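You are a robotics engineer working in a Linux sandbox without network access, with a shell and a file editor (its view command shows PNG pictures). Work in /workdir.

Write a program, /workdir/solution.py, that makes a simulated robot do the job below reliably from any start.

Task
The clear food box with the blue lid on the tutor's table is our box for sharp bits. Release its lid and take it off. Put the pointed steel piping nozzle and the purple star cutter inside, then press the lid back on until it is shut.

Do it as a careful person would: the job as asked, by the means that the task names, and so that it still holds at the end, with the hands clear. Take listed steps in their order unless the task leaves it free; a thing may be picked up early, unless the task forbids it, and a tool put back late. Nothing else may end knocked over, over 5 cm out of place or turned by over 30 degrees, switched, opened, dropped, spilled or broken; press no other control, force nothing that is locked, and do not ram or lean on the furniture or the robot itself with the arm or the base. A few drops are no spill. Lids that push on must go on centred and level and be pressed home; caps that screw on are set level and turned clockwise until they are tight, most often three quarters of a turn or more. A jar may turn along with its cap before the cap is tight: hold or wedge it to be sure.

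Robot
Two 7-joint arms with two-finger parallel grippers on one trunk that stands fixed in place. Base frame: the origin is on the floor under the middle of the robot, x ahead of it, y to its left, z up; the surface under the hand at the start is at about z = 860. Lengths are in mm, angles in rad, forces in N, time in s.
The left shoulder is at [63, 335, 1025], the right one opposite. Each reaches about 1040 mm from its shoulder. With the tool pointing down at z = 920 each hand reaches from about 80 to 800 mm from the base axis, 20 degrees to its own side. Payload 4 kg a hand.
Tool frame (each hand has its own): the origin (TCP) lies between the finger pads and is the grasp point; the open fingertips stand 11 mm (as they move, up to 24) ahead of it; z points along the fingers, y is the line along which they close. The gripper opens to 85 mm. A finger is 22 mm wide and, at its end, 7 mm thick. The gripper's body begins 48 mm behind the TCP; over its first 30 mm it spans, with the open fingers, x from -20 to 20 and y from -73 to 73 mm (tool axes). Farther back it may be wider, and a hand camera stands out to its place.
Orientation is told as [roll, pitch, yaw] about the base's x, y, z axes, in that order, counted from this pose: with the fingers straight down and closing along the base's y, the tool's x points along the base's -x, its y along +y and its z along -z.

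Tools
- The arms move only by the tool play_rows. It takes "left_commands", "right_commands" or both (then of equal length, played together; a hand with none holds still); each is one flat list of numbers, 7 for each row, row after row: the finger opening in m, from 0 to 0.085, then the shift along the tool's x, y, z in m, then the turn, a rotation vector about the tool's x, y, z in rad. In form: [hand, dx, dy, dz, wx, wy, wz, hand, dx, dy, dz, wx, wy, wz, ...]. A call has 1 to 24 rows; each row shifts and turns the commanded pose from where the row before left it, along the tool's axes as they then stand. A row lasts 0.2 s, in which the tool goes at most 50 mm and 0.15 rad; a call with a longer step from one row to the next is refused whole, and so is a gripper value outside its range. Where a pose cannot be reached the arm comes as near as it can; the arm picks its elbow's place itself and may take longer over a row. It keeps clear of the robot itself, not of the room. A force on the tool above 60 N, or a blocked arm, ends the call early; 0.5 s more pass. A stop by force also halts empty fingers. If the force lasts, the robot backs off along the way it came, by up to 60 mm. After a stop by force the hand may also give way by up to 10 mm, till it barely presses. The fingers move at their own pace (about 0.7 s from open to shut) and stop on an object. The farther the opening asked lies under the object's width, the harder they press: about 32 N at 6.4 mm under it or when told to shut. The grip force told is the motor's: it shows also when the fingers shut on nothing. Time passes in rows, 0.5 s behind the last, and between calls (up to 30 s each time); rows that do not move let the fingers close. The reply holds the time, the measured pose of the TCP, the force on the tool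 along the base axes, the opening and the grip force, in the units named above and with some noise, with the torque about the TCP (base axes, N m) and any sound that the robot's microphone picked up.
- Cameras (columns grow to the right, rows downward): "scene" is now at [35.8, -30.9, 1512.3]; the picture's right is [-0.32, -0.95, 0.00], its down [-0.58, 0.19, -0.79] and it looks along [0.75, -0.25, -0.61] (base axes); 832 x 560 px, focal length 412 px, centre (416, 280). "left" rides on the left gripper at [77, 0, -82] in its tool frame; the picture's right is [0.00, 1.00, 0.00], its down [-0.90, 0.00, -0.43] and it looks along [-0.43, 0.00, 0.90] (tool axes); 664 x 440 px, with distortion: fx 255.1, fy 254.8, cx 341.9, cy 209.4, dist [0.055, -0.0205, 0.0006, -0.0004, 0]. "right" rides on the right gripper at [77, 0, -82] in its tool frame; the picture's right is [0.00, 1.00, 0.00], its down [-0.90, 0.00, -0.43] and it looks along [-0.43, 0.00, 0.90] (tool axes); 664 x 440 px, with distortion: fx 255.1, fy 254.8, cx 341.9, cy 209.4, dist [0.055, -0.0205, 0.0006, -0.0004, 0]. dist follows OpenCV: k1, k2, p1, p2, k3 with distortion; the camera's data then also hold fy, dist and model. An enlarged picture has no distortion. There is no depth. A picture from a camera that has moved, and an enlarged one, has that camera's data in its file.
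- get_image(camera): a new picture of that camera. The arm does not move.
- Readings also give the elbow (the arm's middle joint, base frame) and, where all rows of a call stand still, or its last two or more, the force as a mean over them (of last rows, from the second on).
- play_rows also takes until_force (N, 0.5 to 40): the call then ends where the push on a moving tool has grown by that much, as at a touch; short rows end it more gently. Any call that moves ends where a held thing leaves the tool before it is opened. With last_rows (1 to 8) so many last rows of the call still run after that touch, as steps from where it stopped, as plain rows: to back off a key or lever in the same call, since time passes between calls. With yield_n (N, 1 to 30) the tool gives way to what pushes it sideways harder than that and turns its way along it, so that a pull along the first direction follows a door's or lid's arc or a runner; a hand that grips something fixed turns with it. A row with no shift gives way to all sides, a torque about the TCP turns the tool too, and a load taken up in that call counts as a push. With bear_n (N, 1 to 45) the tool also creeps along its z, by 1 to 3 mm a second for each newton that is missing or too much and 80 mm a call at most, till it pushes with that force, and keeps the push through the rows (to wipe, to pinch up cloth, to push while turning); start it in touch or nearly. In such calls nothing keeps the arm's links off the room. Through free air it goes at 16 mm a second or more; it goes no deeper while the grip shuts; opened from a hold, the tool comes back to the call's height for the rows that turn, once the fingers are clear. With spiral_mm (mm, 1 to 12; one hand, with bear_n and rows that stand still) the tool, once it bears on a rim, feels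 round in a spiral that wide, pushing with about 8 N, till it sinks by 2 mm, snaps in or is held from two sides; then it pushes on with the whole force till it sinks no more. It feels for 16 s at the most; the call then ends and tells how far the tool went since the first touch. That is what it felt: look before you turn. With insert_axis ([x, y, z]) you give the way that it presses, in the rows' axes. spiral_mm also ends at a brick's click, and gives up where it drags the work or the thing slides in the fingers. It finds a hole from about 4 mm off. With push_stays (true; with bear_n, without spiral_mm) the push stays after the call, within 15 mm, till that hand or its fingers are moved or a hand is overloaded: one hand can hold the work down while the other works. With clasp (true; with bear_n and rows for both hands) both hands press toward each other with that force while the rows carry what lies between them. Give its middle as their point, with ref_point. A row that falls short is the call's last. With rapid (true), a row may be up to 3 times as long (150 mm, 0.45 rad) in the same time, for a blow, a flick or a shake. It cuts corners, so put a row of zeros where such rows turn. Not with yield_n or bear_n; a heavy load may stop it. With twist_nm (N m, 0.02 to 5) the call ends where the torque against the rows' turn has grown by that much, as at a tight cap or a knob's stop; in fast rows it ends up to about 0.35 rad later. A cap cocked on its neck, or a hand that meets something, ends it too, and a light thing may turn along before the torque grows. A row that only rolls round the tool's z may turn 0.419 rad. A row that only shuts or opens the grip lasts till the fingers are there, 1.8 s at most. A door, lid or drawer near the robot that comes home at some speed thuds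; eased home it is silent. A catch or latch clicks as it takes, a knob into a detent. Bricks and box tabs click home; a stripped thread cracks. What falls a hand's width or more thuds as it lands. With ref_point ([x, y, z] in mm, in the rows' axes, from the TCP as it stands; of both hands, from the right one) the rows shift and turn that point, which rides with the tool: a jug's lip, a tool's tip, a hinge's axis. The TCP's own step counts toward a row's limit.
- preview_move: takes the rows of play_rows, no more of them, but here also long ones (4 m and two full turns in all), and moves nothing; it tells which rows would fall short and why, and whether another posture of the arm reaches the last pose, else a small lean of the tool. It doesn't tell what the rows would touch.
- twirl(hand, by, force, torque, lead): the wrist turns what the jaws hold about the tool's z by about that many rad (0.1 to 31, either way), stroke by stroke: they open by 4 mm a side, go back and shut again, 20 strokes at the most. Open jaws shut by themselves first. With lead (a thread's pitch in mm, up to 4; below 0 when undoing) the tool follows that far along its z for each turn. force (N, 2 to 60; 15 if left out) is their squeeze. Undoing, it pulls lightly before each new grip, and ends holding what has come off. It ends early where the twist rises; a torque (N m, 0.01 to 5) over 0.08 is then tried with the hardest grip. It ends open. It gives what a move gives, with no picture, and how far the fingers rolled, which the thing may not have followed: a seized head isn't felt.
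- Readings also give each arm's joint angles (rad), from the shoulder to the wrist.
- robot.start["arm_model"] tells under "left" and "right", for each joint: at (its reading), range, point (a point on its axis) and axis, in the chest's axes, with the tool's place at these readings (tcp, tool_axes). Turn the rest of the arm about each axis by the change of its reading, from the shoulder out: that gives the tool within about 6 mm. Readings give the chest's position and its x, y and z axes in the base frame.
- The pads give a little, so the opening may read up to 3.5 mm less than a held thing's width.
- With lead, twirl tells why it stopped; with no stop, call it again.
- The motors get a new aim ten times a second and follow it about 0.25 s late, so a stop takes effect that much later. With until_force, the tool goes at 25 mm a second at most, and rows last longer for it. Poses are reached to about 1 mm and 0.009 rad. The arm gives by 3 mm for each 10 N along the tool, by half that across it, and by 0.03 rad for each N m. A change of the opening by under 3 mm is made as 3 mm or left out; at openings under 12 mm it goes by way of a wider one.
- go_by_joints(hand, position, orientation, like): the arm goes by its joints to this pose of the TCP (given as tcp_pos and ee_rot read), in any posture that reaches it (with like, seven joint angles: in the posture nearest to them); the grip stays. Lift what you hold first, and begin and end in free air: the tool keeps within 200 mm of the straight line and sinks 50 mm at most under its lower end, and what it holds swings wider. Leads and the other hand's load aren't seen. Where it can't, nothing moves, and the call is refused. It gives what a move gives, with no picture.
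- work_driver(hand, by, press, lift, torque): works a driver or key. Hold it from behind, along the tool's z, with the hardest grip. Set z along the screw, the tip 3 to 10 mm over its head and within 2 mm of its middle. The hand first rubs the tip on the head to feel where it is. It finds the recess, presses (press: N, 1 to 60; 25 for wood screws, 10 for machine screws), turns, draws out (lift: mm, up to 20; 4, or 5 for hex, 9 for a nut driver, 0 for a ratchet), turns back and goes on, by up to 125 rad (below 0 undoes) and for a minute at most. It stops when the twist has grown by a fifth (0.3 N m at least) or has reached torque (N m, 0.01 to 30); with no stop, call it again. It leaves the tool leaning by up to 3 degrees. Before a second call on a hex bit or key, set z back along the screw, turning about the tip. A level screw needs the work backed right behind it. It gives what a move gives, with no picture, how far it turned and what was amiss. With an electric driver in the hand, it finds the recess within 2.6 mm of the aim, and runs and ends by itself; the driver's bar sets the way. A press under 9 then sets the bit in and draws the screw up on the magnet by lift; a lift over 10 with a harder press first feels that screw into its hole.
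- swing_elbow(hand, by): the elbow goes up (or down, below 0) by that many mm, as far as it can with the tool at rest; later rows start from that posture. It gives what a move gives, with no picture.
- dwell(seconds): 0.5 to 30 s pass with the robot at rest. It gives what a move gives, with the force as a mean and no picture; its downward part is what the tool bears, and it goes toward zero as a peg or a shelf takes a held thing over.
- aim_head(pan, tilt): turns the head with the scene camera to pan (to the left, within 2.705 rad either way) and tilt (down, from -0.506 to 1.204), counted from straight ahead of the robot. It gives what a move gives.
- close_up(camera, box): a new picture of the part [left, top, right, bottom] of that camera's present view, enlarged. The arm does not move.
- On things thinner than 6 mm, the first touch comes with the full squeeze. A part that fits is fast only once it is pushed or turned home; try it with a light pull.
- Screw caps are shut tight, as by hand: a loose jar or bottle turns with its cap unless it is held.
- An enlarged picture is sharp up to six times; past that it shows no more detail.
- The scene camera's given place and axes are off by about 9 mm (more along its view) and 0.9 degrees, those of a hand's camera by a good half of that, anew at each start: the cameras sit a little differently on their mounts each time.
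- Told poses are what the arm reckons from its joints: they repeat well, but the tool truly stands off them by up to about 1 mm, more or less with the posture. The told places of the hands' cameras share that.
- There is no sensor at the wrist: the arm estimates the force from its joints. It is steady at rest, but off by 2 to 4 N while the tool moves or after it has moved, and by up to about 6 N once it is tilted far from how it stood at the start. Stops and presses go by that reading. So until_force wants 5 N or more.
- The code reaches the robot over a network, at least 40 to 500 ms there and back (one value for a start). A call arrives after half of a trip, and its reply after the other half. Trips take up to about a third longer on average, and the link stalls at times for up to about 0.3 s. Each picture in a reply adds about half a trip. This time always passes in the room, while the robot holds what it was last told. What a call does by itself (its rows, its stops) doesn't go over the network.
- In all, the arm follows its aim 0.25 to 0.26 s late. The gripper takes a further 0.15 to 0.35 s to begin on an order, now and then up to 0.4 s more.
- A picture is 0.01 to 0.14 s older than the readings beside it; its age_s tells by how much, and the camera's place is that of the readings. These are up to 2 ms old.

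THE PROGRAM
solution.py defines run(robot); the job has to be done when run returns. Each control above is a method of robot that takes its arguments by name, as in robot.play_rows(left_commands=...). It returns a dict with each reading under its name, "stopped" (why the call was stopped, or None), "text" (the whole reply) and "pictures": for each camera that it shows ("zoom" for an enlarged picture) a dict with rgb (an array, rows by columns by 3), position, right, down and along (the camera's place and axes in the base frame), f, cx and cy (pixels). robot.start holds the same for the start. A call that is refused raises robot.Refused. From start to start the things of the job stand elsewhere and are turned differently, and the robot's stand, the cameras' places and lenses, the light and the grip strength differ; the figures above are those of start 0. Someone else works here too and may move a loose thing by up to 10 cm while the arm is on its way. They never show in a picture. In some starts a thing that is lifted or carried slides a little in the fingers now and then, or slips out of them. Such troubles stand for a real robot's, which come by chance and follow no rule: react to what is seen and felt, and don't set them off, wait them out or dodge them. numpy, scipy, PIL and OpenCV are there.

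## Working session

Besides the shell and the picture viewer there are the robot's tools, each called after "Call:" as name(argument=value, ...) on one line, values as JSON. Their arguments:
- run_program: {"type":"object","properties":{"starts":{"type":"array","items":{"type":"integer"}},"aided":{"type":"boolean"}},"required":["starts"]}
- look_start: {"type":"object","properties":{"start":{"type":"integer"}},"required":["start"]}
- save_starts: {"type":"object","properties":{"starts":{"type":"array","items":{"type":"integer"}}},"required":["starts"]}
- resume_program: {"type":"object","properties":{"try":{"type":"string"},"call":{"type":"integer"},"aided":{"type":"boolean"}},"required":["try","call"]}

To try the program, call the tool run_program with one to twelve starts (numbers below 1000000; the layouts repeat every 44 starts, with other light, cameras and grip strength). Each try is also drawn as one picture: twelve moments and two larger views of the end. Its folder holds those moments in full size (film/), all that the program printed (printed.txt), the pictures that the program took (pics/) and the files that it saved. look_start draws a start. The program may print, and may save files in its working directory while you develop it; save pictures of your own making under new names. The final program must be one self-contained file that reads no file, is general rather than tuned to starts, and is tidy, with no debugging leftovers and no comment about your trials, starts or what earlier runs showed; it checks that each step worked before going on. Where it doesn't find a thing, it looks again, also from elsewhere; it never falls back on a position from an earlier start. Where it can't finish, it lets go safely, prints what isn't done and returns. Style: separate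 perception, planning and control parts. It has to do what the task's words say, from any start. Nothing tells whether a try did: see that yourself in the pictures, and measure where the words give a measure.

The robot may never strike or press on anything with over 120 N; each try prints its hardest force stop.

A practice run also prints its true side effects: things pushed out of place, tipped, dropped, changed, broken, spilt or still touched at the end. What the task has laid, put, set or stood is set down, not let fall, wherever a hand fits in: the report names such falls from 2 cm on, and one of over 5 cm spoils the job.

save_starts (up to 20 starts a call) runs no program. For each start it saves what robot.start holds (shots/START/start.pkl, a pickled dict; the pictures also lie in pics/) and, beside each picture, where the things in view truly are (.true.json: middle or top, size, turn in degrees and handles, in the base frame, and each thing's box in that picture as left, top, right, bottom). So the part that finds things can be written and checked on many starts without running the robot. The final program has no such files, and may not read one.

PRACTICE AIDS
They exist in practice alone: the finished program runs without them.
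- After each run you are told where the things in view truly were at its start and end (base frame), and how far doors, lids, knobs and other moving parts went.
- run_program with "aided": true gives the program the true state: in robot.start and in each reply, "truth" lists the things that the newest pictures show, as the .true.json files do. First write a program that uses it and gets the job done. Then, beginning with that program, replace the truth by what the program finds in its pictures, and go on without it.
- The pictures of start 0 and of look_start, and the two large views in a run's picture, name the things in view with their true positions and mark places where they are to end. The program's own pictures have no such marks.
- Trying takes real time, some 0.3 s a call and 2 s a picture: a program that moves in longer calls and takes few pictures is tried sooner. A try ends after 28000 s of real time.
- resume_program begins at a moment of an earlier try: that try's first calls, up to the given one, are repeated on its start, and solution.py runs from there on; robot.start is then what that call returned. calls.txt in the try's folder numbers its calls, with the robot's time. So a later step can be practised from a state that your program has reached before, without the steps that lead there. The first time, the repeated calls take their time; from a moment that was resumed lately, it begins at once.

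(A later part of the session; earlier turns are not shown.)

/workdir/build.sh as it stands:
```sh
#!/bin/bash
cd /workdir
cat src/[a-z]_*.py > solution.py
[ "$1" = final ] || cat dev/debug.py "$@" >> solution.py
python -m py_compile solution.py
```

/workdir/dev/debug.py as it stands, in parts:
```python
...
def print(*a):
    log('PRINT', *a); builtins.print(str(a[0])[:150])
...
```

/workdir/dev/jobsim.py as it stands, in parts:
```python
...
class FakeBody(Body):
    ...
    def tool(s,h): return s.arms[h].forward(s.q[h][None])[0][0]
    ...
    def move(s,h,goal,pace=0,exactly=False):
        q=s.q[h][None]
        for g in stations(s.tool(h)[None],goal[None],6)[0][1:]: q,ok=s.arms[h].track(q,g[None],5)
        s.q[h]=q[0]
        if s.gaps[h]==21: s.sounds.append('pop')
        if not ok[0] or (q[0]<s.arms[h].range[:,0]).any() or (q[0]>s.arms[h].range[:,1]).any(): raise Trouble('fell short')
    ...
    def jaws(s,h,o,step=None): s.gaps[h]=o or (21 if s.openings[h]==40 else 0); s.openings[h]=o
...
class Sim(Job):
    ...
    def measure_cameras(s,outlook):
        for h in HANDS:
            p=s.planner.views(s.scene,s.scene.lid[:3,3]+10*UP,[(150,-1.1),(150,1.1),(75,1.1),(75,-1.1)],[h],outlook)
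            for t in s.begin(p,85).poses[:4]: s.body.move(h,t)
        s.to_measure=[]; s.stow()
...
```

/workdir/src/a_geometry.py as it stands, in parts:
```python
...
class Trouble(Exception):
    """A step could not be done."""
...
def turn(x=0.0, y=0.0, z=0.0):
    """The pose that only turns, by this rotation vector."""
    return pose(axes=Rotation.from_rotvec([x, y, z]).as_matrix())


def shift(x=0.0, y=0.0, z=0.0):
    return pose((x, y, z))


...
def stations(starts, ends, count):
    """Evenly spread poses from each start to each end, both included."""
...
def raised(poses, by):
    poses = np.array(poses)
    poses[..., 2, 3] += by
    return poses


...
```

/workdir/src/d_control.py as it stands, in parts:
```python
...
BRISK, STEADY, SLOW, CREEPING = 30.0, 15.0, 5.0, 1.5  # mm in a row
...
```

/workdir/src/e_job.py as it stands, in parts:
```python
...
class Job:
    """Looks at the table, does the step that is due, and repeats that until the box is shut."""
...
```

```bash
cd /workdir; for r in 035_start23 035_start24 035_start30 031_start11 031_start5; do echo == $r; ./lg $r 175 | grep -B4 -A7 'lost what' | grep -v 'let_go\|survey\|PRINT' | head -12; done; grep TIPPED runs/031_start11/log.txt | head -3
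```

```text
== 035_start23
 129.3  =  in hand [0.8 0.7 0.1 0.6 0.6 0.8] (622.3 -192.4 956.3 y-88.9 t16.0) ([619.0, -192.0, 964.0], 90.0, 15, 129)
 130.8    #76 play l 1  [559.7, -191.8, 953.0] [-1.241, 0.005, 1.575] F [-0.4, -3.3, 0.7] gap 20.3  
 134.4    #77 play l 14  [504.8, -4.1, 963.8] [-0.962, 0.005, 1.924] F [0.0, -4.4, 0.5] gap 20.3  
 135.7    #78 play l 13 {'until_force': 8.0} [504.4, -4.8, 942.0] [-0.96, 0.013, 1.925] F [-0.3, -3.0, 1.2] gap 0.0 STOP stopped in row 5 (left hand): the held thing left the 
 138.9    #79 play l 13  [454.7, -23.1, 978.9] [-0.96, 0.013, 1.923] F [0.9, -3.0, 1.2] gap 14.7  
 140.0    #80 play l 2  [455.0, -22.7, 1008.8] [-0.958, 0.012, 1.925] F [0.1, -3.2, -1.2] gap 14.7  
 145.7  =  lid scene (573.1 16.2 870.0 y-96.2 t0.0)  truth ([574.0, 14.0, 878.0], 84.0, 0, 140)
 145.7  =  box scene (630.1 -191.8 860.0 y89.8 t0.0)  truth ([631.0, -191.0, 890.0], 88.0, 0, 146)
 145.7  =  nozzle scene (630.7 158.2 860.0 y0.0 t0.0)  truth ([630.0, 155.0, 881.0], 149.0, 0, 146)
== 035_start24
 233.1    #138 play r 10 {'until_force': 8.0} [735.9, -234.8, 889.6] [-0.003, 0.353, -2.669] F [-0.8, -0.8, -0.1] gap 70.3  
 235.0    #139 play r 1  [735.9, -235.2, 889.7] [-0.003, 0.352, -2.663] F [-0.7, -0.9, -0.1] gap 52.5  
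 236.9    #140 play r 6  [736.3, -235.0, 973.2] [-0.002, 0.352, -2.663] F [-0.4, 0.1, -1.1] gap 52.5  
 239.6    #141 play r 22  [703.7, -88.0, 972.8] [0.0, 0.349, -2.845] F [-0.5, -1.7, -0.7] gap 12.9 STOP stopped in row 11 (right hand): the held thing left the tool; the comma
 243.3  =  lid scene (567.3 -164.4 870.0 y-89.3 t0.0)  truth ([566.0, -164.0, 878.0], 91.0, 0, 240)
 243.3  =  box scene (663.7 81.1 860.0 y89.5 t0.0)  truth ([664.0, 82.0, 890.0], 90.0, 0, 243)
 243.3  =  star scene (721.8 -112.7 860.0 y60.4 t0.0)  truth ([722.0, -112.0, 870.0], -12.0, 0, 243)
 243.3 >> put_in star #147
 250.3    #148 play r 1  [358.2, -578.9, 1220.6] [0.004, 0.144, 2.44] F [0.6, -1.1, -0.8] gap 70.3  
== 035_start30
 232.7    #136 play r 11 {'until_force': 8.0} [620.5, -386.6, 889.5] [0.0, -0.005, 2.8] F [0.2, 1.3, 0.4] gap 70.6  
 234.6    #137 play r 1  [620.5, -386.5, 889.9] [0.0, -0.005, 2.8] F [0.2, 1.4, 0.4] gap 52.3  
 236.5    #138 play r 6  [619.2, -386.4, 974.1] [0.009, 0.0, 2.8] F [1.9, 1.6, -0.2] gap 52.3  
 241.9    #139 play r 24  [587.1, -34.4, 975.0] [0.0, 0.002, 3.12] F [1.6, 1.4, 1.1] gap 26.9 STOP stopped in row 24 (right hand): the held thing left the tool; the commanded 
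 245.7  =  lid scene (601.4 -227.2 870.0 y-89.5 t0.0)  truth ([600.0, -229.0, 878.0], 91.0, 0, 242)
 245.7  =  box scene (596.8 -17.9 860.0 y88.6 t0.0)  truth ([598.0, -18.0, 890.0], 90.0, 0, 246)
 245.7  =  star scene False  truth ([591.0, -35.0, 874.0], 111.0, 0, 246)
 245.7 >> search star #145
 250.8    #146 play r 1  [357.8, -578.8, 1221.3] [-0.002, 0.14, 2.442] F [1.3, 0.9, -0.4] gap 85.0  
== 031_start11
== 031_start5
 207.7  =  nozzle left (752.4 287.9 860.0 y-174.3 t0.0) TIPPED truth ([745.0, 285.0, 881.0], -177.0, 0, 208)
 216.9  =  nozzle left (740.0 273.4 860.0 y90.4 t0.0) TIPPED truth ([745.0, 285.0, 881.0], -177.0, 0, 217)
 223.4  =  nozzle scene (760.2 281.5 860.0 y37.2 t0.0) TIPPED truth ([745.0, 285.0, 881.0], -177.0, 0, 223)
```

```bash
cd /workdir; sed -i 's/s.begin(p,85)/s.begin(p)/' dev/jobsim.py; cat > dev/chaos.py <<'E'

# ---- development only: let a carried thing fall on purpose, to practise the recovery
ATTEMPTS = 14
_carry = Job.carry
_chaos = {}
def carry(self, plan):
    body, hand = self.body, plan.hand
    if not _chaos:
        r = np.random.default_rng(int(abs(body.robot.start['left_tcp_pos'][0]) * 10 + abs(body.robot.start['right_tcp_pos'][1]) * 1000))
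        _chaos.update(r=r, what=r.choice(CHAOS), lids=0)
    r, gap = _chaos['r'], body.gap(hand)
    kind = 'star' if gap > 40 else 'nozzle' if gap < 18 else 'lid%d' % _chaos['lids']
    if kind.startswith('lid'): _chaos['lids'] += 1
    if kind != _chaos['what']: return _carry(self, plan)
    _chaos['what'] = None
    body.move(hand, plan.poses[3], STEADY)
    there = stations(plan.poses[3][None], plan.poses[4][None], 20)[0][r.integers(21)]
    body.move(hand, there, STEADY)
    if not kind.startswith('lid'):
        try: body.move(hand, raised(there, 10) @ turn(y=r.choice([-0.4, 0.4]), x=r.uniform(-.3, .3)), STEADY)
        except Trouble: pass
    print('CHAOS drop', kind); builtins.print(kind)
    if kind.startswith('lid'):
        body.jaws(hand, 32); body.move(hand, body.tool(hand) @ shift(z=-25), BRISK)
    else: body.jaws(hand, gap + 8)
    raise Trouble('dropped')
Job.carry = carry
E
echo "CHAOS=['nozzle']" > /tmp/c.py; ./build.sh /tmp/c.py dev/chaos.py; ./py dev/jobsim.py 0 2
```

```text
0 True table [525, 50] box [630, 26] nozzle [778, 82] star [786, -131] ['[lid moved [49. 13.]]'] [] [] 10
1 False table [575, 50] box [628, -20] nozzle [493, 258] star [647, -415] ['[box moved [-54.  16.]]', 'park_lid'] [] ['the lid is not shut'] 40
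```

Call:
run_program(starts=[89,96,99,100,101,102,103,104], aided=true)

```text
start 89: the program ran to its end; ended at 279 s after 208 calls; force stops 0; side effects: none; picture: runs/041_start89/film.png
truly, at the start (base frame, mm): food box middle [680.0, 37.0, 890.0], turned 90.0 degrees; used piping nozzle middle [814.0, 152.0, 881.0], turned -56.0 degrees; star cookie cutter middle [599.0, -276.0, 870.0], turned 150.0 degrees; right tutor socket switch middle [322.0, 77.0, 931.0], turned to -7.0 degrees (shut -7.0, open 7.0); plain cookie middle [460.0, -113.0, 864.0], turned 90.0 degrees; left tutor socket switch middle [322.0, 33.0, 931.0], turned to -7.0 degrees (shut -7.0, open 7.0); lid middle [680.0, 37.0, 919.0], turned 90.0 degrees; two-tier marbled cake middle [575.0, 435.0, 991.0], turned 90.0 degrees
truly, at the end (base frame, mm): food box middle [679.0, 39.0, 890.0], turned 91.0 degrees; used piping nozzle middle [840.0, 74.0, 867.0], turned 66.0 degrees; star cookie cutter middle [599.0, -276.0, 870.0], turned 150.0 degrees; two-tier marbled cake middle [575.0, 435.0, 991.0], turned 90.0 degrees
truly, parts that move: right tutor socket switch turns from -7 (shut) to 7 (open) degrees: -7 at the start, -7 to -7 on the way, -7 at the end; left tutor socket switch turns from -7 (shut) to 7 (open) degrees: -7 at the start, -7 to -7 on the way, -7 at the end
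CHAOS drop
nozzle
Trouble: dropped.
Trouble: the left hand does not see the nozzle.
Trouble: no hand has a free route.
Trouble: no hand has a free route.
Trouble: no hand has a free route.
Trouble: no hand has a free route.
Trouble: no hand has a free route.
Trouble: no hand has a free route.
Trouble: no hand has a free route.
Trouble: no hand has a free route.
Trouble: no hand has a free route.
Trouble: no hand has a free route.
Trouble: no hand has a free route.
Not done: the nozzle is not in the box, the star is not in the box, the lid is not shut.

start 96: the program ran to its end; ended at 421 s after 249 calls; force stops 0; side effects: none; picture: runs/041_start96/film.png
truly, at the start (base frame, mm): food box middle [680.0, 126.0, 890.0], turned 90.0 degrees; used piping nozzle middle [549.0, 104.0, 881.0], turned 86.0 degrees; star cookie cutter middle [606.0, -107.0, 870.0], turned 13.0 degrees; right tutor socket switch middle [322.0, 127.0, 931.0], turned to -7.0 degrees (shut -7.0, open 7.0); left tutor socket switch middle [322.0, 83.0, 931.0], turned to -7.0 degrees (shut -7.0, open 7.0); plain cookie middle [460.0, -24.0, 864.0], turned 90.0 degrees; lid middle [680.0, 126.0, 919.0], turned 90.0 degrees
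truly, at the end (base frame, mm): food box middle [685.0, 134.0, 890.0], turned 91.0 degrees; used piping nozzle middle [690.0, 165.0, 871.0], turned -75.0 degrees; star cookie cutter middle [687.0, 114.0, 874.0], turned 43.0 degrees; two-tier marbled cake middle [575.0, 485.0, 991.0], turned 90.0 degrees
truly, parts that move: right tutor socket switch turns from -7 (shut) to 7 (open) degrees: -7 at the start, -7 to -7 on the way, -7 at the end; left tutor socket switch turns from -7 (shut) to 7 (open) degrees: -7 at the start, -7 to -7 on the way, -7 at the end
CHAOS drop
nozzle
Trouble: dropped.
Trouble: no hand has a free route.
Done: both sharp bits are in the shut box.

start 99: the program ran to its end; ended at 388 s after 242 calls; force stops 0; side effects: none; picture: runs/041_start99/film.png
truly, at the start (base frame, mm): food box middle [680.0, 91.0, 890.0], turned 90.0 degrees; used piping nozzle middle [745.0, 285.0, 881.0], turned -177.0 degrees; star cookie cutter middle [774.0, -227.0, 870.0], turned 158.0 degrees; right tutor socket switch middle [322.0, 127.0, 931.0], turned to -7.0 degrees (shut -7.0, open 7.0); plain cookie middle [460.0, -59.0, 864.0], turned 90.0 degrees; left tutor socket switch middle [322.0, 83.0, 931.0], turned to -7.0 degrees (shut -7.0, open 7.0); lid middle [680.0, 91.0, 919.0], turned 90.0 degrees; two-tier marbled cake middle [575.0, 485.0, 991.0], turned 90.0 degrees
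truly, at the end (base frame, mm): food box middle [688.0, 92.0, 890.0], turned 90.0 degrees; used piping nozzle middle [668.0, 117.0, 871.0], turned -4.0 degrees; star cookie cutter middle [690.0, 83.0, 885.0], turned 134.0 degrees; two-tier marbled cake middle [575.0, 485.0, 991.0], turned 90.0 degrees
truly, parts that move: right tutor socket switch turns from -7 (shut) to 7 (open) degrees: -7 at the start, -7 to -7 on the way, -7 at the end; left tutor socket switch turns from -7 (shut) to 7 (open) degrees: -7 at the start, -7 to -7 on the way, -7 at the end
CHAOS drop
nozzle
Trouble: dropped.
Trouble: the lid has not gone onto the box.
Done: both sharp bits are in the shut box.

start 100: the program ran to its end; ended at 907 s after 383 calls; force stops 0; side effects: none; picture: runs/041_start100/film.png
truly, at the start (base frame, mm): food box middle [630.0, -172.0, 890.0], turned 90.0 degrees; used piping nozzle middle [722.0, -109.0, 881.0], turned -58.0 degrees; star cookie cutter middle [519.0, -235.0, 870.0], turned -143.0 degrees; right tutor socket switch middle [272.0, 77.0, 931.0], turned to -7.0 degrees (shut -7.0, open 7.0); left tutor socket switch middle [272.0, 33.0, 931.0], turned to -7.0 degrees (shut -7.0, open 7.0); plain cookie middle [410.0, -322.0, 864.0], turned 90.0 degrees; lid middle [630.0, -172.0, 919.0], turned 90.0 degrees; two-tier marbled cake middle [525.0, 435.0, 991.0], turned 90.0 degrees
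truly, at the end (base frame, mm): food box middle [632.0, -170.0, 890.0], turned 90.0 degrees; used piping nozzle middle [633.0, -161.0, 871.0], turned 17.0 degrees; star cookie cutter middle [461.0, -159.0, 870.0], turned -144.0 degrees; plain cookie middle [410.0, -322.0, 864.0], turned 90.0 degrees; lid middle [606.0, 50.0, 878.0], turned 110.0 degrees; left tutor socket switch middle [272.0, 33.0, 931.0], turned to -7.0 degrees (shut -7.0, open 7.0); right tutor socket switch middle [272.0, 77.0, 931.0], turned to -7.0 degrees (shut -7.0, open 7.0); two-tier marbled cake middle [525.0, 435.0, 991.0], turned 90.0 degrees
truly, parts that move: right tutor socket switch turns from -7 (shut) to 7 (open) degrees: -7 at the start, -7 to -7 on the way, -7 at the end; left tutor socket switch turns from -7 (shut) to 7 (open) degrees: -7 at the start, -7 to -7 on the way, -7 at the end
CHAOS drop
nozzle
Trouble: dropped.
Not done: the star is not in the box, the lid is not shut.

start 101: the program ran to its end; ended at 467 s after 242 calls; force stops 0; side effects: none; picture: runs/041_start101/film.png
truly, at the start (base frame, mm): food box middle [711.0, -20.0, 890.0], turned 90.0 degrees; used piping nozzle middle [549.0, 226.0, 881.0], turned -112.0 degrees; star cookie cutter middle [663.0, -217.0, 870.0], turned 150.0 degrees; right tutor socket switch middle [272.0, 77.0, 931.0], turned to -7.0 degrees (shut -7.0, open 7.0); left tutor socket switch middle [272.0, 33.0, 931.0], turned to -7.0 degrees (shut -7.0, open 7.0); plain cookie middle [491.0, -170.0, 864.0], turned 90.0 degrees; two-tier marbled cake middle [525.0, 435.0, 991.0], turned 90.0 degrees
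truly, at the end (base frame, mm): food box middle [718.0, -15.0, 890.0], turned 92.0 degrees; used piping nozzle middle [725.0, 16.0, 871.0], turned 107.0 degrees; star cookie cutter middle [717.0, -36.0, 874.0], turned 116.0 degrees; two-tier marbled cake middle [525.0, 435.0, 991.0], turned 90.0 degrees
truly, parts that move: right tutor socket switch turns from -7 (shut) to 7 (open) degrees: -7 at the start, -7 to -7 on the way, -7 at the end; left tutor socket switch turns from -7 (shut) to 7 (open) degrees: -7 at the start, -7 to -7 on the way, -7 at the end
CHAOS drop
nozzle
Trouble: dropped.
Done: both sharp bits are in the shut box.

start 102: the program ran to its end; ended at 398 s after 238 calls; force stops 0; side effects: none; picture: runs/041_start102/film.png
truly, at the start (base frame, mm): food box middle [680.0, 99.0, 890.0], turned 90.0 degrees; used piping nozzle middle [543.0, 186.0, 881.0], turned 160.0 degrees; star cookie cutter middle [419.0, -213.0, 870.0], turned -121.0 degrees; left tutor socket switch middle [322.0, 183.0, 931.0], turned to -7.0 degrees (shut -7.0, open 7.0); right tutor socket switch middle [322.0, 227.0, 931.0], turned to -7.0 degrees (shut -7.0, open 7.0); plain cookie middle [460.0, -51.0, 864.0], turned 90.0 degrees; lid middle [680.0, 99.0, 919.0], turned 90.0 degrees
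truly, at the end (base frame, mm): food box middle [691.0, 101.0, 890.0], turned 88.0 degrees; used piping nozzle middle [697.0, 73.0, 871.0], turned 47.0 degrees; star cookie cutter middle [698.0, 121.0, 874.0], turned -67.0 degrees; two-tier marbled cake middle [575.0, 585.0, 991.0], turned 90.0 degrees
truly, parts that move: left tutor socket switch turns from -7 (shut) to 7 (open) degrees: -7 at the start, -7 to -7 on the way, -7 at the end; right tutor socket switch turns from -7 (shut) to 7 (open) degrees: -7 at the start, -7 to -7 on the way, -7 at the end
CHAOS drop
nozzle
Trouble: dropped.
Done: both sharp bits are in the shut box.

start 103: the program ran to its end; ended at 520 s after 287 calls; force stops 0; side effects: none; picture: runs/041_start103/film.png
truly, at the start (base frame, mm): food box middle [630.0, -115.0, 890.0], turned 90.0 degrees; used piping nozzle middle [752.0, 193.0, 881.0], turned 97.0 degrees; star cookie cutter middle [528.0, -417.0, 870.0], turned 120.0 degrees; right tutor socket switch middle [272.0, 77.0, 931.0], turned to -7.0 degrees (shut -7.0, open 7.0); left tutor socket switch middle [272.0, 33.0, 931.0], turned to -7.0 degrees (shut -7.0, open 7.0); plain cookie middle [410.0, -265.0, 864.0], turned 90.0 degrees; lid middle [630.0, -115.0, 919.0], turned 90.0 degrees; two-tier marbled cake middle [525.0, 435.0, 991.0], turned 90.0 degrees
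truly, at the end (base frame, mm): food box middle [630.0, -116.0, 890.0], turned 90.0 degrees; used piping nozzle middle [657.0, 177.0, 890.0], turned -100.0 degrees; star cookie cutter middle [528.0, -417.0, 870.0], turned 120.0 degrees; two-tier marbled cake middle [525.0, 435.0, 991.0], turned 90.0 degrees
truly, parts that move: right tutor socket switch turns from -7 (shut) to 7 (open) degrees: -7 at the start, -7 to -7 on the way, -7 at the end; left tutor socket switch turns from -7 (shut) to 7 (open) degrees: -7 at the start, -7 to -7 on the way, -7 at the end
CHAOS drop
nozzle
Trouble: dropped.
Trouble: no hand has a free route.
Trouble: no hand has a free route.
Trouble: no hand has a free route.
Trouble: no hand has a free route.
Trouble: no hand has a free route.
Trouble: no hand has a free route.
Trouble: no hand has a free route.
Not done: the nozzle is not in the box, the star is not in the box, the lid is not shut.

start 104: the program ran to its end; ended at 242 s after 193 calls; force stops 0; side effects: none; picture: runs/041_start104/film.png
truly, at the start (base frame, mm): food box middle [785.0, -20.0, 890.0], turned 90.0 degrees; used piping nozzle middle [559.0, 144.0, 881.0], turned 26.0 degrees; star cookie cutter middle [689.0, -104.0, 870.0], turned -150.0 degrees; plain cookie middle [565.0, -170.0, 864.0], turned 90.0 degrees; right tutor socket switch middle [272.0, 77.0, 931.0], turned to -7.0 degrees (shut -7.0, open 7.0); left tutor socket switch middle [272.0, 33.0, 931.0], turned to -7.0 degrees (shut -7.0, open 7.0); two-tier marbled cake middle [525.0, 435.0, 991.0], turned 90.0 degrees; lid middle [785.0, -20.0, 919.0], turned 90.0 degrees
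truly, at the end (base frame, mm): food box middle [786.0, -18.0, 890.0], turned 88.0 degrees; used piping nozzle middle [724.0, 36.0, 867.0], turned -42.0 degrees; star cookie cutter middle [689.0, -104.0, 870.0], turned -150.0 degrees; two-tier marbled cake middle [525.0, 435.0, 991.0], turned 90.0 degrees
truly, parts that move: right tutor socket switch turns from -7 (shut) to 7 (open) degrees: -7 at the start, -7 to -7 on the way, -7 at the end; left tutor socket switch turns from -7 (shut) to 7 (open) degrees: -7 at the start, -7 to -7 on the way, -7 at the end
CHAOS drop
nozzle
Trouble: dropped.
Trouble: no hand has a free route.
Trouble: no hand has a free route.
Trouble: no hand has a free route.
Trouble: no hand has a free route.
Trouble: no hand has a free route.
Trouble: no hand has a free route.
Trouble: no hand has a free route.
Trouble: no hand has a free route.
Trouble: no hand has a free route.
Trouble: no hand has a free route.
Trouble: no hand has a free route.
Trouble: no hand has a free route.
Not done: the nozzle is not in the box, the star is not in the box, the lid is not shut.
```

```bash
cd /workdir; echo "CHAOS=['star','lid0','lid1']" > /tmp/c.py; ./build.sh /tmp/c.py dev/chaos.py; for s in 96 99; do ./lg 041_start$s 160 | grep -v '#.* play' | sed -n '/CHAOS/,$p' | grep -v 'lid scene\|box scene' | head -34; done
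```

```text
  98.8 PRINT CHAOS drop nozzle
 100.4 PRINT Trouble: dropped.
 100.4 >> let_go #60
 105.3 >> survey #62
 105.3  =  nozzle scene (425.0 28.9 860.0 y0.0 t0.0)  truth ([445.0, 36.0, 867.0], -52.0, 100, 105)
 105.3  =  star scene (604.8 -110.2 860.0 y13.1 t0.0)  truth ([606.0, -107.0, 870.0], 13.0, 0, 105)
 105.3 >> open_box #66
 114.8  -  plan right cost 0.3 (679.4 124.8 860.0 y89.8 t0.0) [0.06, 0.99, -0.0, 1.14, -1.21, 1.29, 2.06] [0.04, 1.0, -0.05, 1.14, -1.18, 1.26, 2.05]
 114.8  =  lid right (680.1 124.7 911.0 y89.3 t0.0)  truth ([680.0, 126.0, 919.0], 90.0, 0, 115)
 117.0  =  lid right (679.9 124.4 911.0 y89.3 t0.0)  truth ([680.0, 126.0, 919.0], 90.0, 0, 117)
 133.8  -  plan left cost 1.1 None [0.69, 0.36, -0.0, 2.23, 2.02, 0.62, -0.97] [0.69, 0.36, -0.01, 2.23, 2.03, 0.63, -0.97]
 133.8  =  lid left (678.5 129.1 911.0 y89.2 t0.0)  truth ([679.0, 127.0, 919.0], 89.0, 0, 134)
 164.8 >> lay_lid_down left #97
 164.8  =  in hand [-0.2 -0.3  0.5 -0.5  0.3  0. ] (669.3 129.1 955.7 y-91.1 t15.0) ([667.0, 127.0, 964.0], 89.0, 15, 165)
 188.8 >> survey #108
 188.8  =  nozzle scene (425.1 29.0 860.0 y0.0 t0.0)  truth ([445.0, 36.0, 867.0], -52.0, 100, 189)
 188.8  =  star scene (604.8 -110.2 860.0 y13.0 t0.0)  truth ([606.0, -107.0, 870.0], 13.0, 0, 189)
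 188.8 >> put_in nozzle #114
 203.8  -  plan left cost 2.5 (679.2 179.1 864.0 y-90.8 t0.0) [0.69, 0.42, -0.0, 1.45, 0.0, 1.27, 1.21] [0.68, 0.42, -0.01, 1.44, 0.01, 1.27, 1.2]
 203.8  =  nozzle left (435.3 25.5 860.0 y0.0 t0.0)  truth ([445.0, 36.0, 867.0], -52.0, 100, 204)
 209.3  -  plan left cost 2.3 (679.2 179.1 864.0 y-90.8 t0.0) [0.68, 0.45, 0.0, 1.41, 0.0, 1.28, 1.62] [0.65, 0.45, -0.04, 1.41, 0.02, 1.28, 1.6]
 209.3  =  nozzle left (434.0 27.0 860.0 y0.0 t0.0)  truth ([445.0, 36.0, 867.0], -52.0, 100, 209)
 212.0       icing [438.7  31.8 865.2] 0.9
 212.0  =  nozzle left (451.0 37.3 860.0 y-146.7 t0.0) TIPPED truth ([445.0, 36.0, 867.0], -52.0, 100, 212)
 214.7 PRINT Trouble: no hand has a free route.
 214.7 >> let_go #127
 221.2 >> survey #129
 221.2  =  nozzle scene (445.4 40.7 860.0 y-133.1 t0.0) TIPPED truth ([445.0, 36.0, 867.0], -52.0, 100, 221)
 221.2  =  star scene (604.8 -110.2 860.0 y13.0 t0.0)  truth ([606.0, -107.0, 870.0], 13.0, 0, 221)
 221.2 >> put_in nozzle #135
 234.3  -  plan left cost 9.3 (693.0 164.9 864.0 y-160.8 t0.0) [0.58, 0.53, -0.5, 1.47, 0.53, 1.32, -1.11] [0.58, 0.53, -0.49, 1.46, 0.53, 1.33, -1.11]
 234.3  =  nozzle left (449.7 42.2 860.0 y-134.4 t0.0) TIPPED truth ([445.0, 36.0, 867.0], -52.0, 100, 234)
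 237.1       icing [437.7  32.3 865.2] 0.6
 237.1  =  nozzle left (447.9 44.3 860.0 y-131.5 t0.0) TIPPED truth ([445.0, 36.0, 867.0], -52.0, 100, 237)
 174.1 PRINT CHAOS drop nozzle
 175.3 PRINT Trouble: dropped.
 175.3 >> let_go #104
 180.0 >> survey #106
 180.0  =  nozzle scene (649.9 121.1 860.0 y0.0 t0.0)  truth ([663.0, 117.0, 871.0], -3.0, 100, 180)
 180.0  =  star scene (776.6 -232.8 860.0 y14.3 t0.0)  truth ([774.0, -227.0, 870.0], 158.0, 0, 180)
 180.0 >> put_in nozzle #112
 180.0 >> search nozzle #112
 189.4  -  plan left cost 0.1 None [0.49, 0.35, -0.0, 1.56, 0.26, 0.87, -0.62] [0.47, 0.35, -0.03, 1.56, 0.27, 0.88, -0.64]
 189.4  =  nozzle left (658.8 125.7 860.0 y0.0 t0.0)  truth ([663.0, 117.0, 871.0], -3.0, 100, 189)
 194.2 >> survey #119
 194.2  =  star scene (776.6 -232.9 860.0 y14.2 t0.0)  truth ([774.0, -227.0, 870.0], 158.0, 0, 194)
 194.2 >> put_in star #124
 201.6  -  plan right cost 5.8 (684.9 86.9 864.0 y-6.6 t0.0) [0.11, 0.73, 0.0, 1.06, -0.06, 1.01, 0.16] [0.1, 0.73, -0.01, 1.06, -0.05, 1.01, 0.16]
 201.6  =  star right (776.1 -228.7 860.0 y13.7 t0.0)  truth ([774.0, -227.0, 870.0], 158.0, 0, 202)
 203.3  =  star right (776.3 -228.0 860.0 y13.7 t0.0)  truth ([774.0, -227.0, 870.0], 158.0, 0, 203)
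 215.8  =  box right (680.6 92.1 860.0 y89.4 t0.0)  truth ([680.0, 93.0, 890.0], 89.0, 0, 216)
 215.8 >> set_down star #138
 232.8  =  box right (680.8 92.1 860.0 y89.4 t0.0)  truth ([680.0, 93.0, 890.0], 89.0, 0, 233)
 232.8  =  star right (680.7 83.8 864.0 y-9.0 t0.0)  truth ([681.0, 84.0, 885.0], 134.0, 30, 233)
 240.0 >> survey #151
 240.0 >> put_lid_on #155
 248.0  -  plan left cost 0.1 None [0.48, 0.53, 0.0, 1.34, 0.24, 0.91, -0.59] [0.48, 0.53, -0.01, 1.34, 0.26, 0.91, -0.61]
 248.0  =  box left (679.4 94.1 860.0 y89.7 t0.0)  truth ([680.0, 93.0, 890.0], 89.0, 0, 248)
 248.0 >> take_lid #159
 256.2  -  plan left cost 2.5 (679.4 94.1 913.0 y-90.3 t0.0) [1.03, 0.99, -0.5, 1.2, 1.38, 1.52, -0.59] [1.05, 0.98, -0.46, 1.2, 1.36, 1.5, -0.58]
 256.2  =  lid left (620.7 -114.6 870.0 y-70.0 t0.0)  truth ([621.0, -116.0, 878.0], 110.0, 0, 256)
 266.4  =  in hand [-0.2 -0.1  0.7  0.8  0.2  0. ] (625.8 -112.3 883.8 y-69.9 t0.8) ([625.0, -115.0, 892.0], 110.0, 0, 266)
 272.2  =  in hand [  0.7  -4.4  -5.9 -10.3  -0.1   0. ] (667.6 93.5 950.2 y-90.3 t5.2) ([667.0, 92.0, 958.0], 89.0, 5, 272)
 272.2 >> lay_lid_down left #174
 272.2  =  in hand [ 0.6 -4.5 -5.3 -9.5  0.1  0. ] (667.5 93.4 950.1 y-90.4 t5.2) ([667.0, 92.0, 958.0], 89.0, 5, 272)
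 289.1 PRINT Trouble: the lid has not gone onto the box.
 289.1 >> let_go #183
 299.6 >> survey #187
```

Call:
run_program(starts=[105,106,107,108,109,110,111,112,113,114], aided=true)

```text
start 105: the program ran to its end; ended at 361 s after 210 calls; force stops 0; side effects: none; picture: runs/042_start105/film.png
truly, at the start (base frame, mm): food box middle [783.0, 30.0, 890.0], turned 90.0 degrees; used piping nozzle middle [680.0, 71.0, 881.0], turned 89.0 degrees; star cookie cutter middle [633.0, -337.0, 870.0], turned -26.0 degrees; right tutor socket switch middle [272.0, 127.0, 931.0], turned to -7.0 degrees (shut -7.0, open 7.0); left tutor socket switch middle [272.0, 83.0, 931.0], turned to -7.0 degrees (shut -7.0, open 7.0); plain cookie middle [563.0, -120.0, 864.0], turned 90.0 degrees; two-tier marbled cake middle [525.0, 485.0, 991.0], turned 90.0 degrees
truly, at the end (base frame, mm): food box middle [795.0, 32.0, 890.0], turned 89.0 degrees; used piping nozzle middle [795.0, 78.0, 885.0], turned 87.0 degrees; star cookie cutter middle [799.0, -7.0, 874.0], turned 73.0 degrees; two-tier marbled cake middle [525.0, 485.0, 991.0], turned 90.0 degrees
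truly, parts that move: right tutor socket switch turns from -7 (shut) to 7 (open) degrees: -7 at the start, -7 to -7 on the way, -7 at the end; left tutor socket switch turns from -7 (shut) to 7 (open) degrees: -7 at the start, -7 to -7 on the way, -7 at the end
CHAOS drop
star
Trouble: dropped.
Done: both sharp bits are in the shut box.

start 106: the program ran to its end; ended at 408 s after 255 calls; force stops 0; side effects: none; picture: runs/042_start106/film.png
truly, at the start (base frame, mm): food box middle [691.0, -70.0, 890.0], turned 90.0 degrees; used piping nozzle middle [643.0, 198.0, 881.0], turned -157.0 degrees; star cookie cutter middle [746.0, -251.0, 870.0], turned 58.0 degrees; right tutor socket switch middle [272.0, 27.0, 931.0], turned to -7.0 degrees (shut -7.0, open 7.0); left tutor socket switch middle [272.0, -17.0, 931.0], turned to -7.0 degrees (shut -7.0, open 7.0); two-tier marbled cake middle [525.0, 385.0, 991.0], turned 90.0 degrees; plain cookie middle [471.0, -220.0, 864.0], turned 90.0 degrees; lid middle [691.0, -70.0, 919.0], turned 90.0 degrees
truly, at the end (base frame, mm): food box middle [700.0, -71.0, 890.0], turned 90.0 degrees; used piping nozzle middle [700.0, -30.0, 885.0], turned -157.0 degrees; star cookie cutter middle [702.0, -85.0, 874.0], turned -29.0 degrees; two-tier marbled cake middle [525.0, 385.0, 991.0], turned 90.0 degrees
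truly, parts that move: right tutor socket switch turns from -7 (shut) to 7 (open) degrees: -7 at the start, -7 to -7 on the way, -7 at the end; left tutor socket switch turns from -7 (shut) to 7 (open) degrees: -7 at the start, -7 to -7 on the way, -7 at the end
CHAOS drop
star
Trouble: dropped.
Trouble: the right hand does not see the star.
Trouble: the right hand lost what it held.
Done: both sharp bits are in the shut box.

start 107: the program ran to its end; ended at 292 s after 189 calls; force stops 0; side effects: none; picture: runs/042_start107/film.png
truly, at the start (base frame, mm): food box middle [680.0, -155.0, 890.0], turned 90.0 degrees; used piping nozzle middle [607.0, -187.0, 881.0], turned 174.0 degrees; star cookie cutter middle [541.0, -115.0, 870.0], turned -29.0 degrees; left tutor socket switch middle [322.0, 83.0, 931.0], turned to -7.0 degrees (shut -7.0, open 7.0); right tutor socket switch middle [322.0, 127.0, 931.0], turned to -7.0 degrees (shut -7.0, open 7.0); lid middle [680.0, -155.0, 919.0], turned 90.0 degrees; plain cookie middle [460.0, -305.0, 864.0], turned 90.0 degrees
truly, at the end (base frame, mm): food box middle [681.0, -154.0, 890.0], turned 89.0 degrees; used piping nozzle middle [680.0, -206.0, 885.0], turned 160.0 degrees; star cookie cutter middle [685.0, -145.0, 874.0], turned -1.0 degrees; two-tier marbled cake middle [575.0, 485.0, 991.0], turned 90.0 degrees
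truly, parts that move: left tutor socket switch turns from -7 (shut) to 7 (open) degrees: -7 at the start, -7 to -7 on the way, -7 at the end; right tutor socket switch turns from -7 (shut) to 7 (open) degrees: -7 at the start, -7 to -7 on the way, -7 at the end
CHAOS drop
lid1
Trouble: dropped.
Trouble: no hand has a free route.
Trouble: no hand has a free route.
Trouble: no hand has a free route.
Trouble: no hand has a free route.
Trouble: no hand has a free route.
Trouble: no hand has a free route.
Trouble: no hand has a free route.
Trouble: no hand has a free route.
Trouble: no hand has a free route.
Trouble: no hand has a free route.
Not done: the lid is not shut.

start 108: the program ran to its end; ended at 706 s after 352 calls; force stops 0; side effects: none; picture: runs/042_start108/film.png
truly, at the start (base frame, mm): food box middle [628.0, -20.0, 890.0], turned 90.0 degrees; used piping nozzle middle [472.0, -6.0, 881.0], turned 147.0 degrees; star cookie cutter middle [706.0, -223.0, 870.0], turned -163.0 degrees; right tutor socket switch middle [322.0, 77.0, 931.0], turned to -7.0 degrees (shut -7.0, open 7.0); left tutor socket switch middle [322.0, 33.0, 931.0], turned to -7.0 degrees (shut -7.0, open 7.0); lid middle [628.0, -20.0, 919.0], turned 90.0 degrees; plain cookie middle [408.0, -170.0, 864.0], turned 90.0 degrees; two-tier marbled cake middle [575.0, 435.0, 991.0], turned 90.0 degrees
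truly, at the end (base frame, mm): food box middle [626.0, -13.0, 890.0], turned 82.0 degrees; used piping nozzle middle [441.0, 50.0, 881.0], turned 142.0 degrees; star cookie cutter middle [706.0, -223.0, 870.0], turned -163.0 degrees; lid middle [685.0, 40.0, 906.0], turned 111.0 degrees; left tutor socket switch middle [322.0, 33.0, 931.0], turned to -7.0 degrees (shut -7.0, open 7.0); right tutor socket switch middle [322.0, 77.0, 931.0], turned to -7.0 degrees (shut -7.0, open 7.0); plain cookie middle [408.0, -170.0, 864.0], turned 90.0 degrees; two-tier marbled cake middle [575.0, 435.0, 991.0], turned 90.0 degrees
truly, parts that move: right tutor socket switch turns from -7 (shut) to 7 (open) degrees: -7 at the start, -7 to -7 on the way, -7 at the end; left tutor socket switch turns from -7 (shut) to 7 (open) degrees: -7 at the start, -7 to -7 on the way, -7 at the end
CHAOS drop
lid0
Trouble: dropped.
Trouble: the right hand was stopped (stopped in row 4 (right hand): the arm was blocked (hand on something outside); the commanded pose is now the mea
Trouble: the left hand fell short of its pose.
Trouble: the right hand does not see the lid.
Trouble: the left hand does not see the lid.
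Trouble: the left hand does not see the lid.
Trouble: the left hand does not see the lid.
Trouble: the left hand does not see the lid.
Trouble: the left hand does not see the lid.
Trouble: the left hand does not see the lid.
Trouble: the left hand does not see the lid.
Trouble: the left hand does not see the lid.
Trouble: the left hand does not see the lid.
Not done: the nozzle is not in the box, the star is not in the box, the lid is not shut.

start 109: the program ran to its end; ended at 335 s after 198 calls; force stops 0; side effects: none; picture: runs/042_start109/film.png
truly, at the start (base frame, mm): food box middle [630.0, -132.0, 890.0], turned 90.0 degrees; used piping nozzle middle [446.0, -94.0, 881.0], turned -98.0 degrees; star cookie cutter middle [742.0, -339.0, 870.0], turned -89.0 degrees; left tutor socket switch middle [272.0, 33.0, 931.0], turned to -7.0 degrees (shut -7.0, open 7.0); right tutor socket switch middle [272.0, 77.0, 931.0], turned to -7.0 degrees (shut -7.0, open 7.0); plain cookie middle [410.0, -282.0, 864.0], turned 90.0 degrees; lid middle [630.0, -132.0, 919.0], turned 90.0 degrees
truly, at the end (base frame, mm): food box middle [638.0, -129.0, 890.0], turned 88.0 degrees; used piping nozzle middle [639.0, -78.0, 885.0], turned -113.0 degrees; star cookie cutter middle [637.0, -153.0, 874.0], turned 169.0 degrees; two-tier marbled cake middle [525.0, 435.0, 991.0], turned 90.0 degrees
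truly, parts that move: left tutor socket switch turns from -7 (shut) to 7 (open) degrees: -7 at the start, -7 to -7 on the way, -7 at the end; right tutor socket switch turns from -7 (shut) to 7 (open) degrees: -7 at the start, -7 to -7 on the way, -7 at the end
CHAOS drop
star
Trouble: dropped.
Done: both sharp bits are in the shut box.

start 110: the program ran to its end; ended at 729 s after 325 calls; force stops 0; side effects: none; picture: runs/042_start110/film.png
truly, at the start (base frame, mm): food box middle [578.0, 30.0, 890.0], turned 90.0 degrees; used piping nozzle middle [670.0, 297.0, 881.0], turned -29.0 degrees; star cookie cutter middle [355.0, -286.0, 870.0], turned 18.0 degrees; right tutor socket switch middle [272.0, 127.0, 931.0], turned to -7.0 degrees (shut -7.0, open 7.0); left tutor socket switch middle [272.0, 83.0, 931.0], turned to -7.0 degrees (shut -7.0, open 7.0); plain cookie middle [358.0, -120.0, 864.0], turned 90.0 degrees; lid middle [578.0, 30.0, 919.0], turned 90.0 degrees; two-tier marbled cake middle [525.0, 485.0, 991.0], turned 90.0 degrees
truly, at the end (base frame, mm): food box middle [608.0, 31.0, 890.0], turned 96.0 degrees; star cookie cutter middle [607.0, 16.0, 874.0], turned 42.0 degrees; lid middle [580.0, 30.0, 926.0], turned 91.0 degrees; plain cookie middle [358.0, -120.0, 864.0], turned 90.0 degrees; left tutor socket switch middle [272.0, 83.0, 931.0], turned to -7.0 degrees (shut -7.0, open 7.0); right tutor socket switch middle [272.0, 127.0, 931.0], turned to -7.0 degrees (shut -7.0, open 7.0)
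truly, parts that move: right tutor socket switch turns from -7 (shut) to 7 (open) degrees: -7 at the start, -7 to -7 on the way, -7 at the end; left tutor socket switch turns from -7 (shut) to 7 (open) degrees: -7 at the start, -7 to -7 on the way, -7 at the end
CHAOS drop
lid0
Trouble: dropped.
Trouble: the lid has not gone onto the box.
Trouble: no hand has a free route.
Trouble: no hand has a free route.
Trouble: no hand has a free route.
Trouble: no hand has a free route.
Trouble: no hand has a free route.
Trouble: no hand has a free route.
Trouble: no hand has a free route.
Trouble: no hand has a free route.
Not done: the lid is not shut.

start 111: the program ran to its end; ended at 675 s after 328 calls; force stops 0; side effects: none; picture: runs/042_start111/film.png
truly, at the start (base frame, mm): food box middle [630.0, -192.0, 890.0], turned 90.0 degrees; used piping nozzle middle [630.0, 155.0, 881.0], turned 149.0 degrees; star cookie cutter middle [598.0, -426.0, 870.0], turned 63.0 degrees; plain cookie middle [410.0, -342.0, 864.0], turned 90.0 degrees; left tutor socket switch middle [272.0, 33.0, 931.0], turned to -7.0 degrees (shut -7.0, open 7.0); right tutor socket switch middle [272.0, 77.0, 931.0], turned to -7.0 degrees (shut -7.0, open 7.0); lid middle [630.0, -192.0, 919.0], turned 90.0 degrees
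truly, at the end (base frame, mm): food box middle [631.0, -204.0, 890.0], turned 90.0 degrees; used piping nozzle middle [630.0, -153.0, 885.0], turned -180.0 degrees; star cookie cutter middle [634.0, -219.0, 874.0], turned 67.0 degrees; two-tier marbled cake middle [525.0, 435.0, 991.0], turned 90.0 degrees; plain cookie middle [410.0, -342.0, 864.0], turned 90.0 degrees
truly, parts that move: left tutor socket switch turns from -7 (shut) to 7 (open) degrees: -7 at the start, -7 to -7 on the way, -7 at the end; right tutor socket switch turns from -7 (shut) to 7 (open) degrees: -7 at the start, -7 to -7 on the way, -7 at the end
CHAOS drop
lid1
Trouble: dropped.
Trouble: the lid has not gone onto the box.
Trouble: the lid has not gone onto the box.
Done: both sharp bits are in the shut box.

start 112: the program ran to its end; ended at 363 s after 200 calls; force stops 0; side effects: none; picture: runs/042_start112/film.png
truly, at the start (base frame, mm): food box middle [662.0, 80.0, 890.0], turned 90.0 degrees; used piping nozzle middle [486.0, 224.0, 881.0], turned -143.0 degrees; star cookie cutter middle [734.0, -235.0, 870.0], turned 28.0 degrees; plain cookie middle [442.0, -70.0, 864.0], turned 90.0 degrees; right tutor socket switch middle [272.0, 177.0, 931.0], turned to -7.0 degrees (shut -7.0, open 7.0); left tutor socket switch middle [272.0, 133.0, 931.0], turned to -7.0 degrees (shut -7.0, open 7.0); lid middle [662.0, 80.0, 919.0], turned 90.0 degrees
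truly, at the end (base frame, mm): food box middle [667.0, 84.0, 890.0], turned 88.0 degrees; used piping nozzle middle [670.0, 134.0, 885.0], turned -135.0 degrees; star cookie cutter middle [671.0, 61.0, 874.0], turned 120.0 degrees; two-tier marbled cake middle [525.0, 535.0, 991.0], turned 90.0 degrees
truly, parts that move: right tutor socket switch turns from -7 (shut) to 7 (open) degrees: -7 at the start, -7 to -7 on the way, -7 at the end; left tutor socket switch turns from -7 (shut) to 7 (open) degrees: -7 at the start, -7 to -7 on the way, -7 at the end
CHAOS drop
star
Trouble: dropped.
Done: both sharp bits are in the shut box.

start 113: the program ran to its end; ended at 622 s after 325 calls; force stops 0; side effects: none; picture: runs/042_start113/film.png
truly, at the start (base frame, mm): food box middle [630.0, -128.0, 890.0], turned 90.0 degrees; used piping nozzle middle [575.0, 98.0, 881.0], turned -176.0 degrees; star cookie cutter middle [519.0, -232.0, 870.0], turned -38.0 degrees; right tutor socket switch middle [272.0, 77.0, 931.0], turned to -7.0 degrees (shut -7.0, open 7.0); left tutor socket switch middle [272.0, 33.0, 931.0], turned to -7.0 degrees (shut -7.0, open 7.0); plain cookie middle [410.0, -278.0, 864.0], turned 90.0 degrees; lid middle [630.0, -128.0, 919.0], turned 90.0 degrees; two-tier marbled cake middle [525.0, 435.0, 991.0], turned 90.0 degrees
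truly, at the end (base frame, mm): food box middle [640.0, -125.0, 890.0], turned 89.0 degrees; used piping nozzle middle [641.0, -75.0, 885.0], turned -163.0 degrees; star cookie cutter middle [648.0, -109.0, 887.0], turned -10.0 degrees; two-tier marbled cake middle [525.0, 435.0, 991.0], turned 90.0 degrees
truly, parts that move: right tutor socket switch turns from -7 (shut) to 7 (open) degrees: -7 at the start, -7 to -7 on the way, -7 at the end; left tutor socket switch turns from -7 (shut) to 7 (open) degrees: -7 at the start, -7 to -7 on the way, -7 at the end
CHAOS drop
star
Trouble: dropped.
Trouble: the star is not to be found.
Done: both sharp bits are in the shut box.

start 114: the program ran to its end; ended at 416 s after 251 calls; force stops 1, the hardest at 64 N; side effects: none; picture: runs/042_start114/film.png
truly, at the start (base frame, mm): food box middle [590.0, -20.0, 890.0], turned 90.0 degrees; used piping nozzle middle [500.0, 176.0, 881.0], turned -174.0 degrees; star cookie cutter middle [562.0, -327.0, 870.0], turned -102.0 degrees; plain cookie middle [370.0, -170.0, 864.0], turned 90.0 degrees; right tutor socket switch middle [272.0, 77.0, 931.0], turned to -7.0 degrees (shut -7.0, open 7.0); left tutor socket switch middle [272.0, 33.0, 931.0], turned to -7.0 degrees (shut -7.0, open 7.0); lid middle [590.0, -20.0, 919.0], turned 90.0 degrees; two-tier marbled cake middle [525.0, 435.0, 991.0], turned 90.0 degrees
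truly, at the end (base frame, mm): food box middle [593.0, -22.0, 890.0], turned 93.0 degrees; used piping nozzle middle [588.0, 27.0, 885.0], turned 179.0 degrees; star cookie cutter middle [594.0, -41.0, 874.0], turned -103.0 degrees; two-tier marbled cake middle [525.0, 435.0, 991.0], turned 90.0 degrees
truly, parts that move: right tutor socket switch turns from -7 (shut) to 7 (open) degrees: -7 at the start, -7 to -7 on the way, -7 at the end; left tutor socket switch turns from -7 (shut) to 7 (open) degrees: -7 at the start, -7 to -7 on the way, -7 at the end
CHAOS drop
lid1
Trouble: dropped.
Trouble: the right fingers shut to 14 mm instead of 21.
Trouble: the right hand fell short of its pose.
Trouble: no hand has a free route.
Trouble: no hand has a free route.
Trouble: no hand has a free route.
Trouble: no hand has a free route.
Trouble: no hand has a free route.
Trouble: no hand has a free route.
Trouble: no hand has a free route.
Trouble: no hand has a free route.
Not done: the lid is not shut.
```

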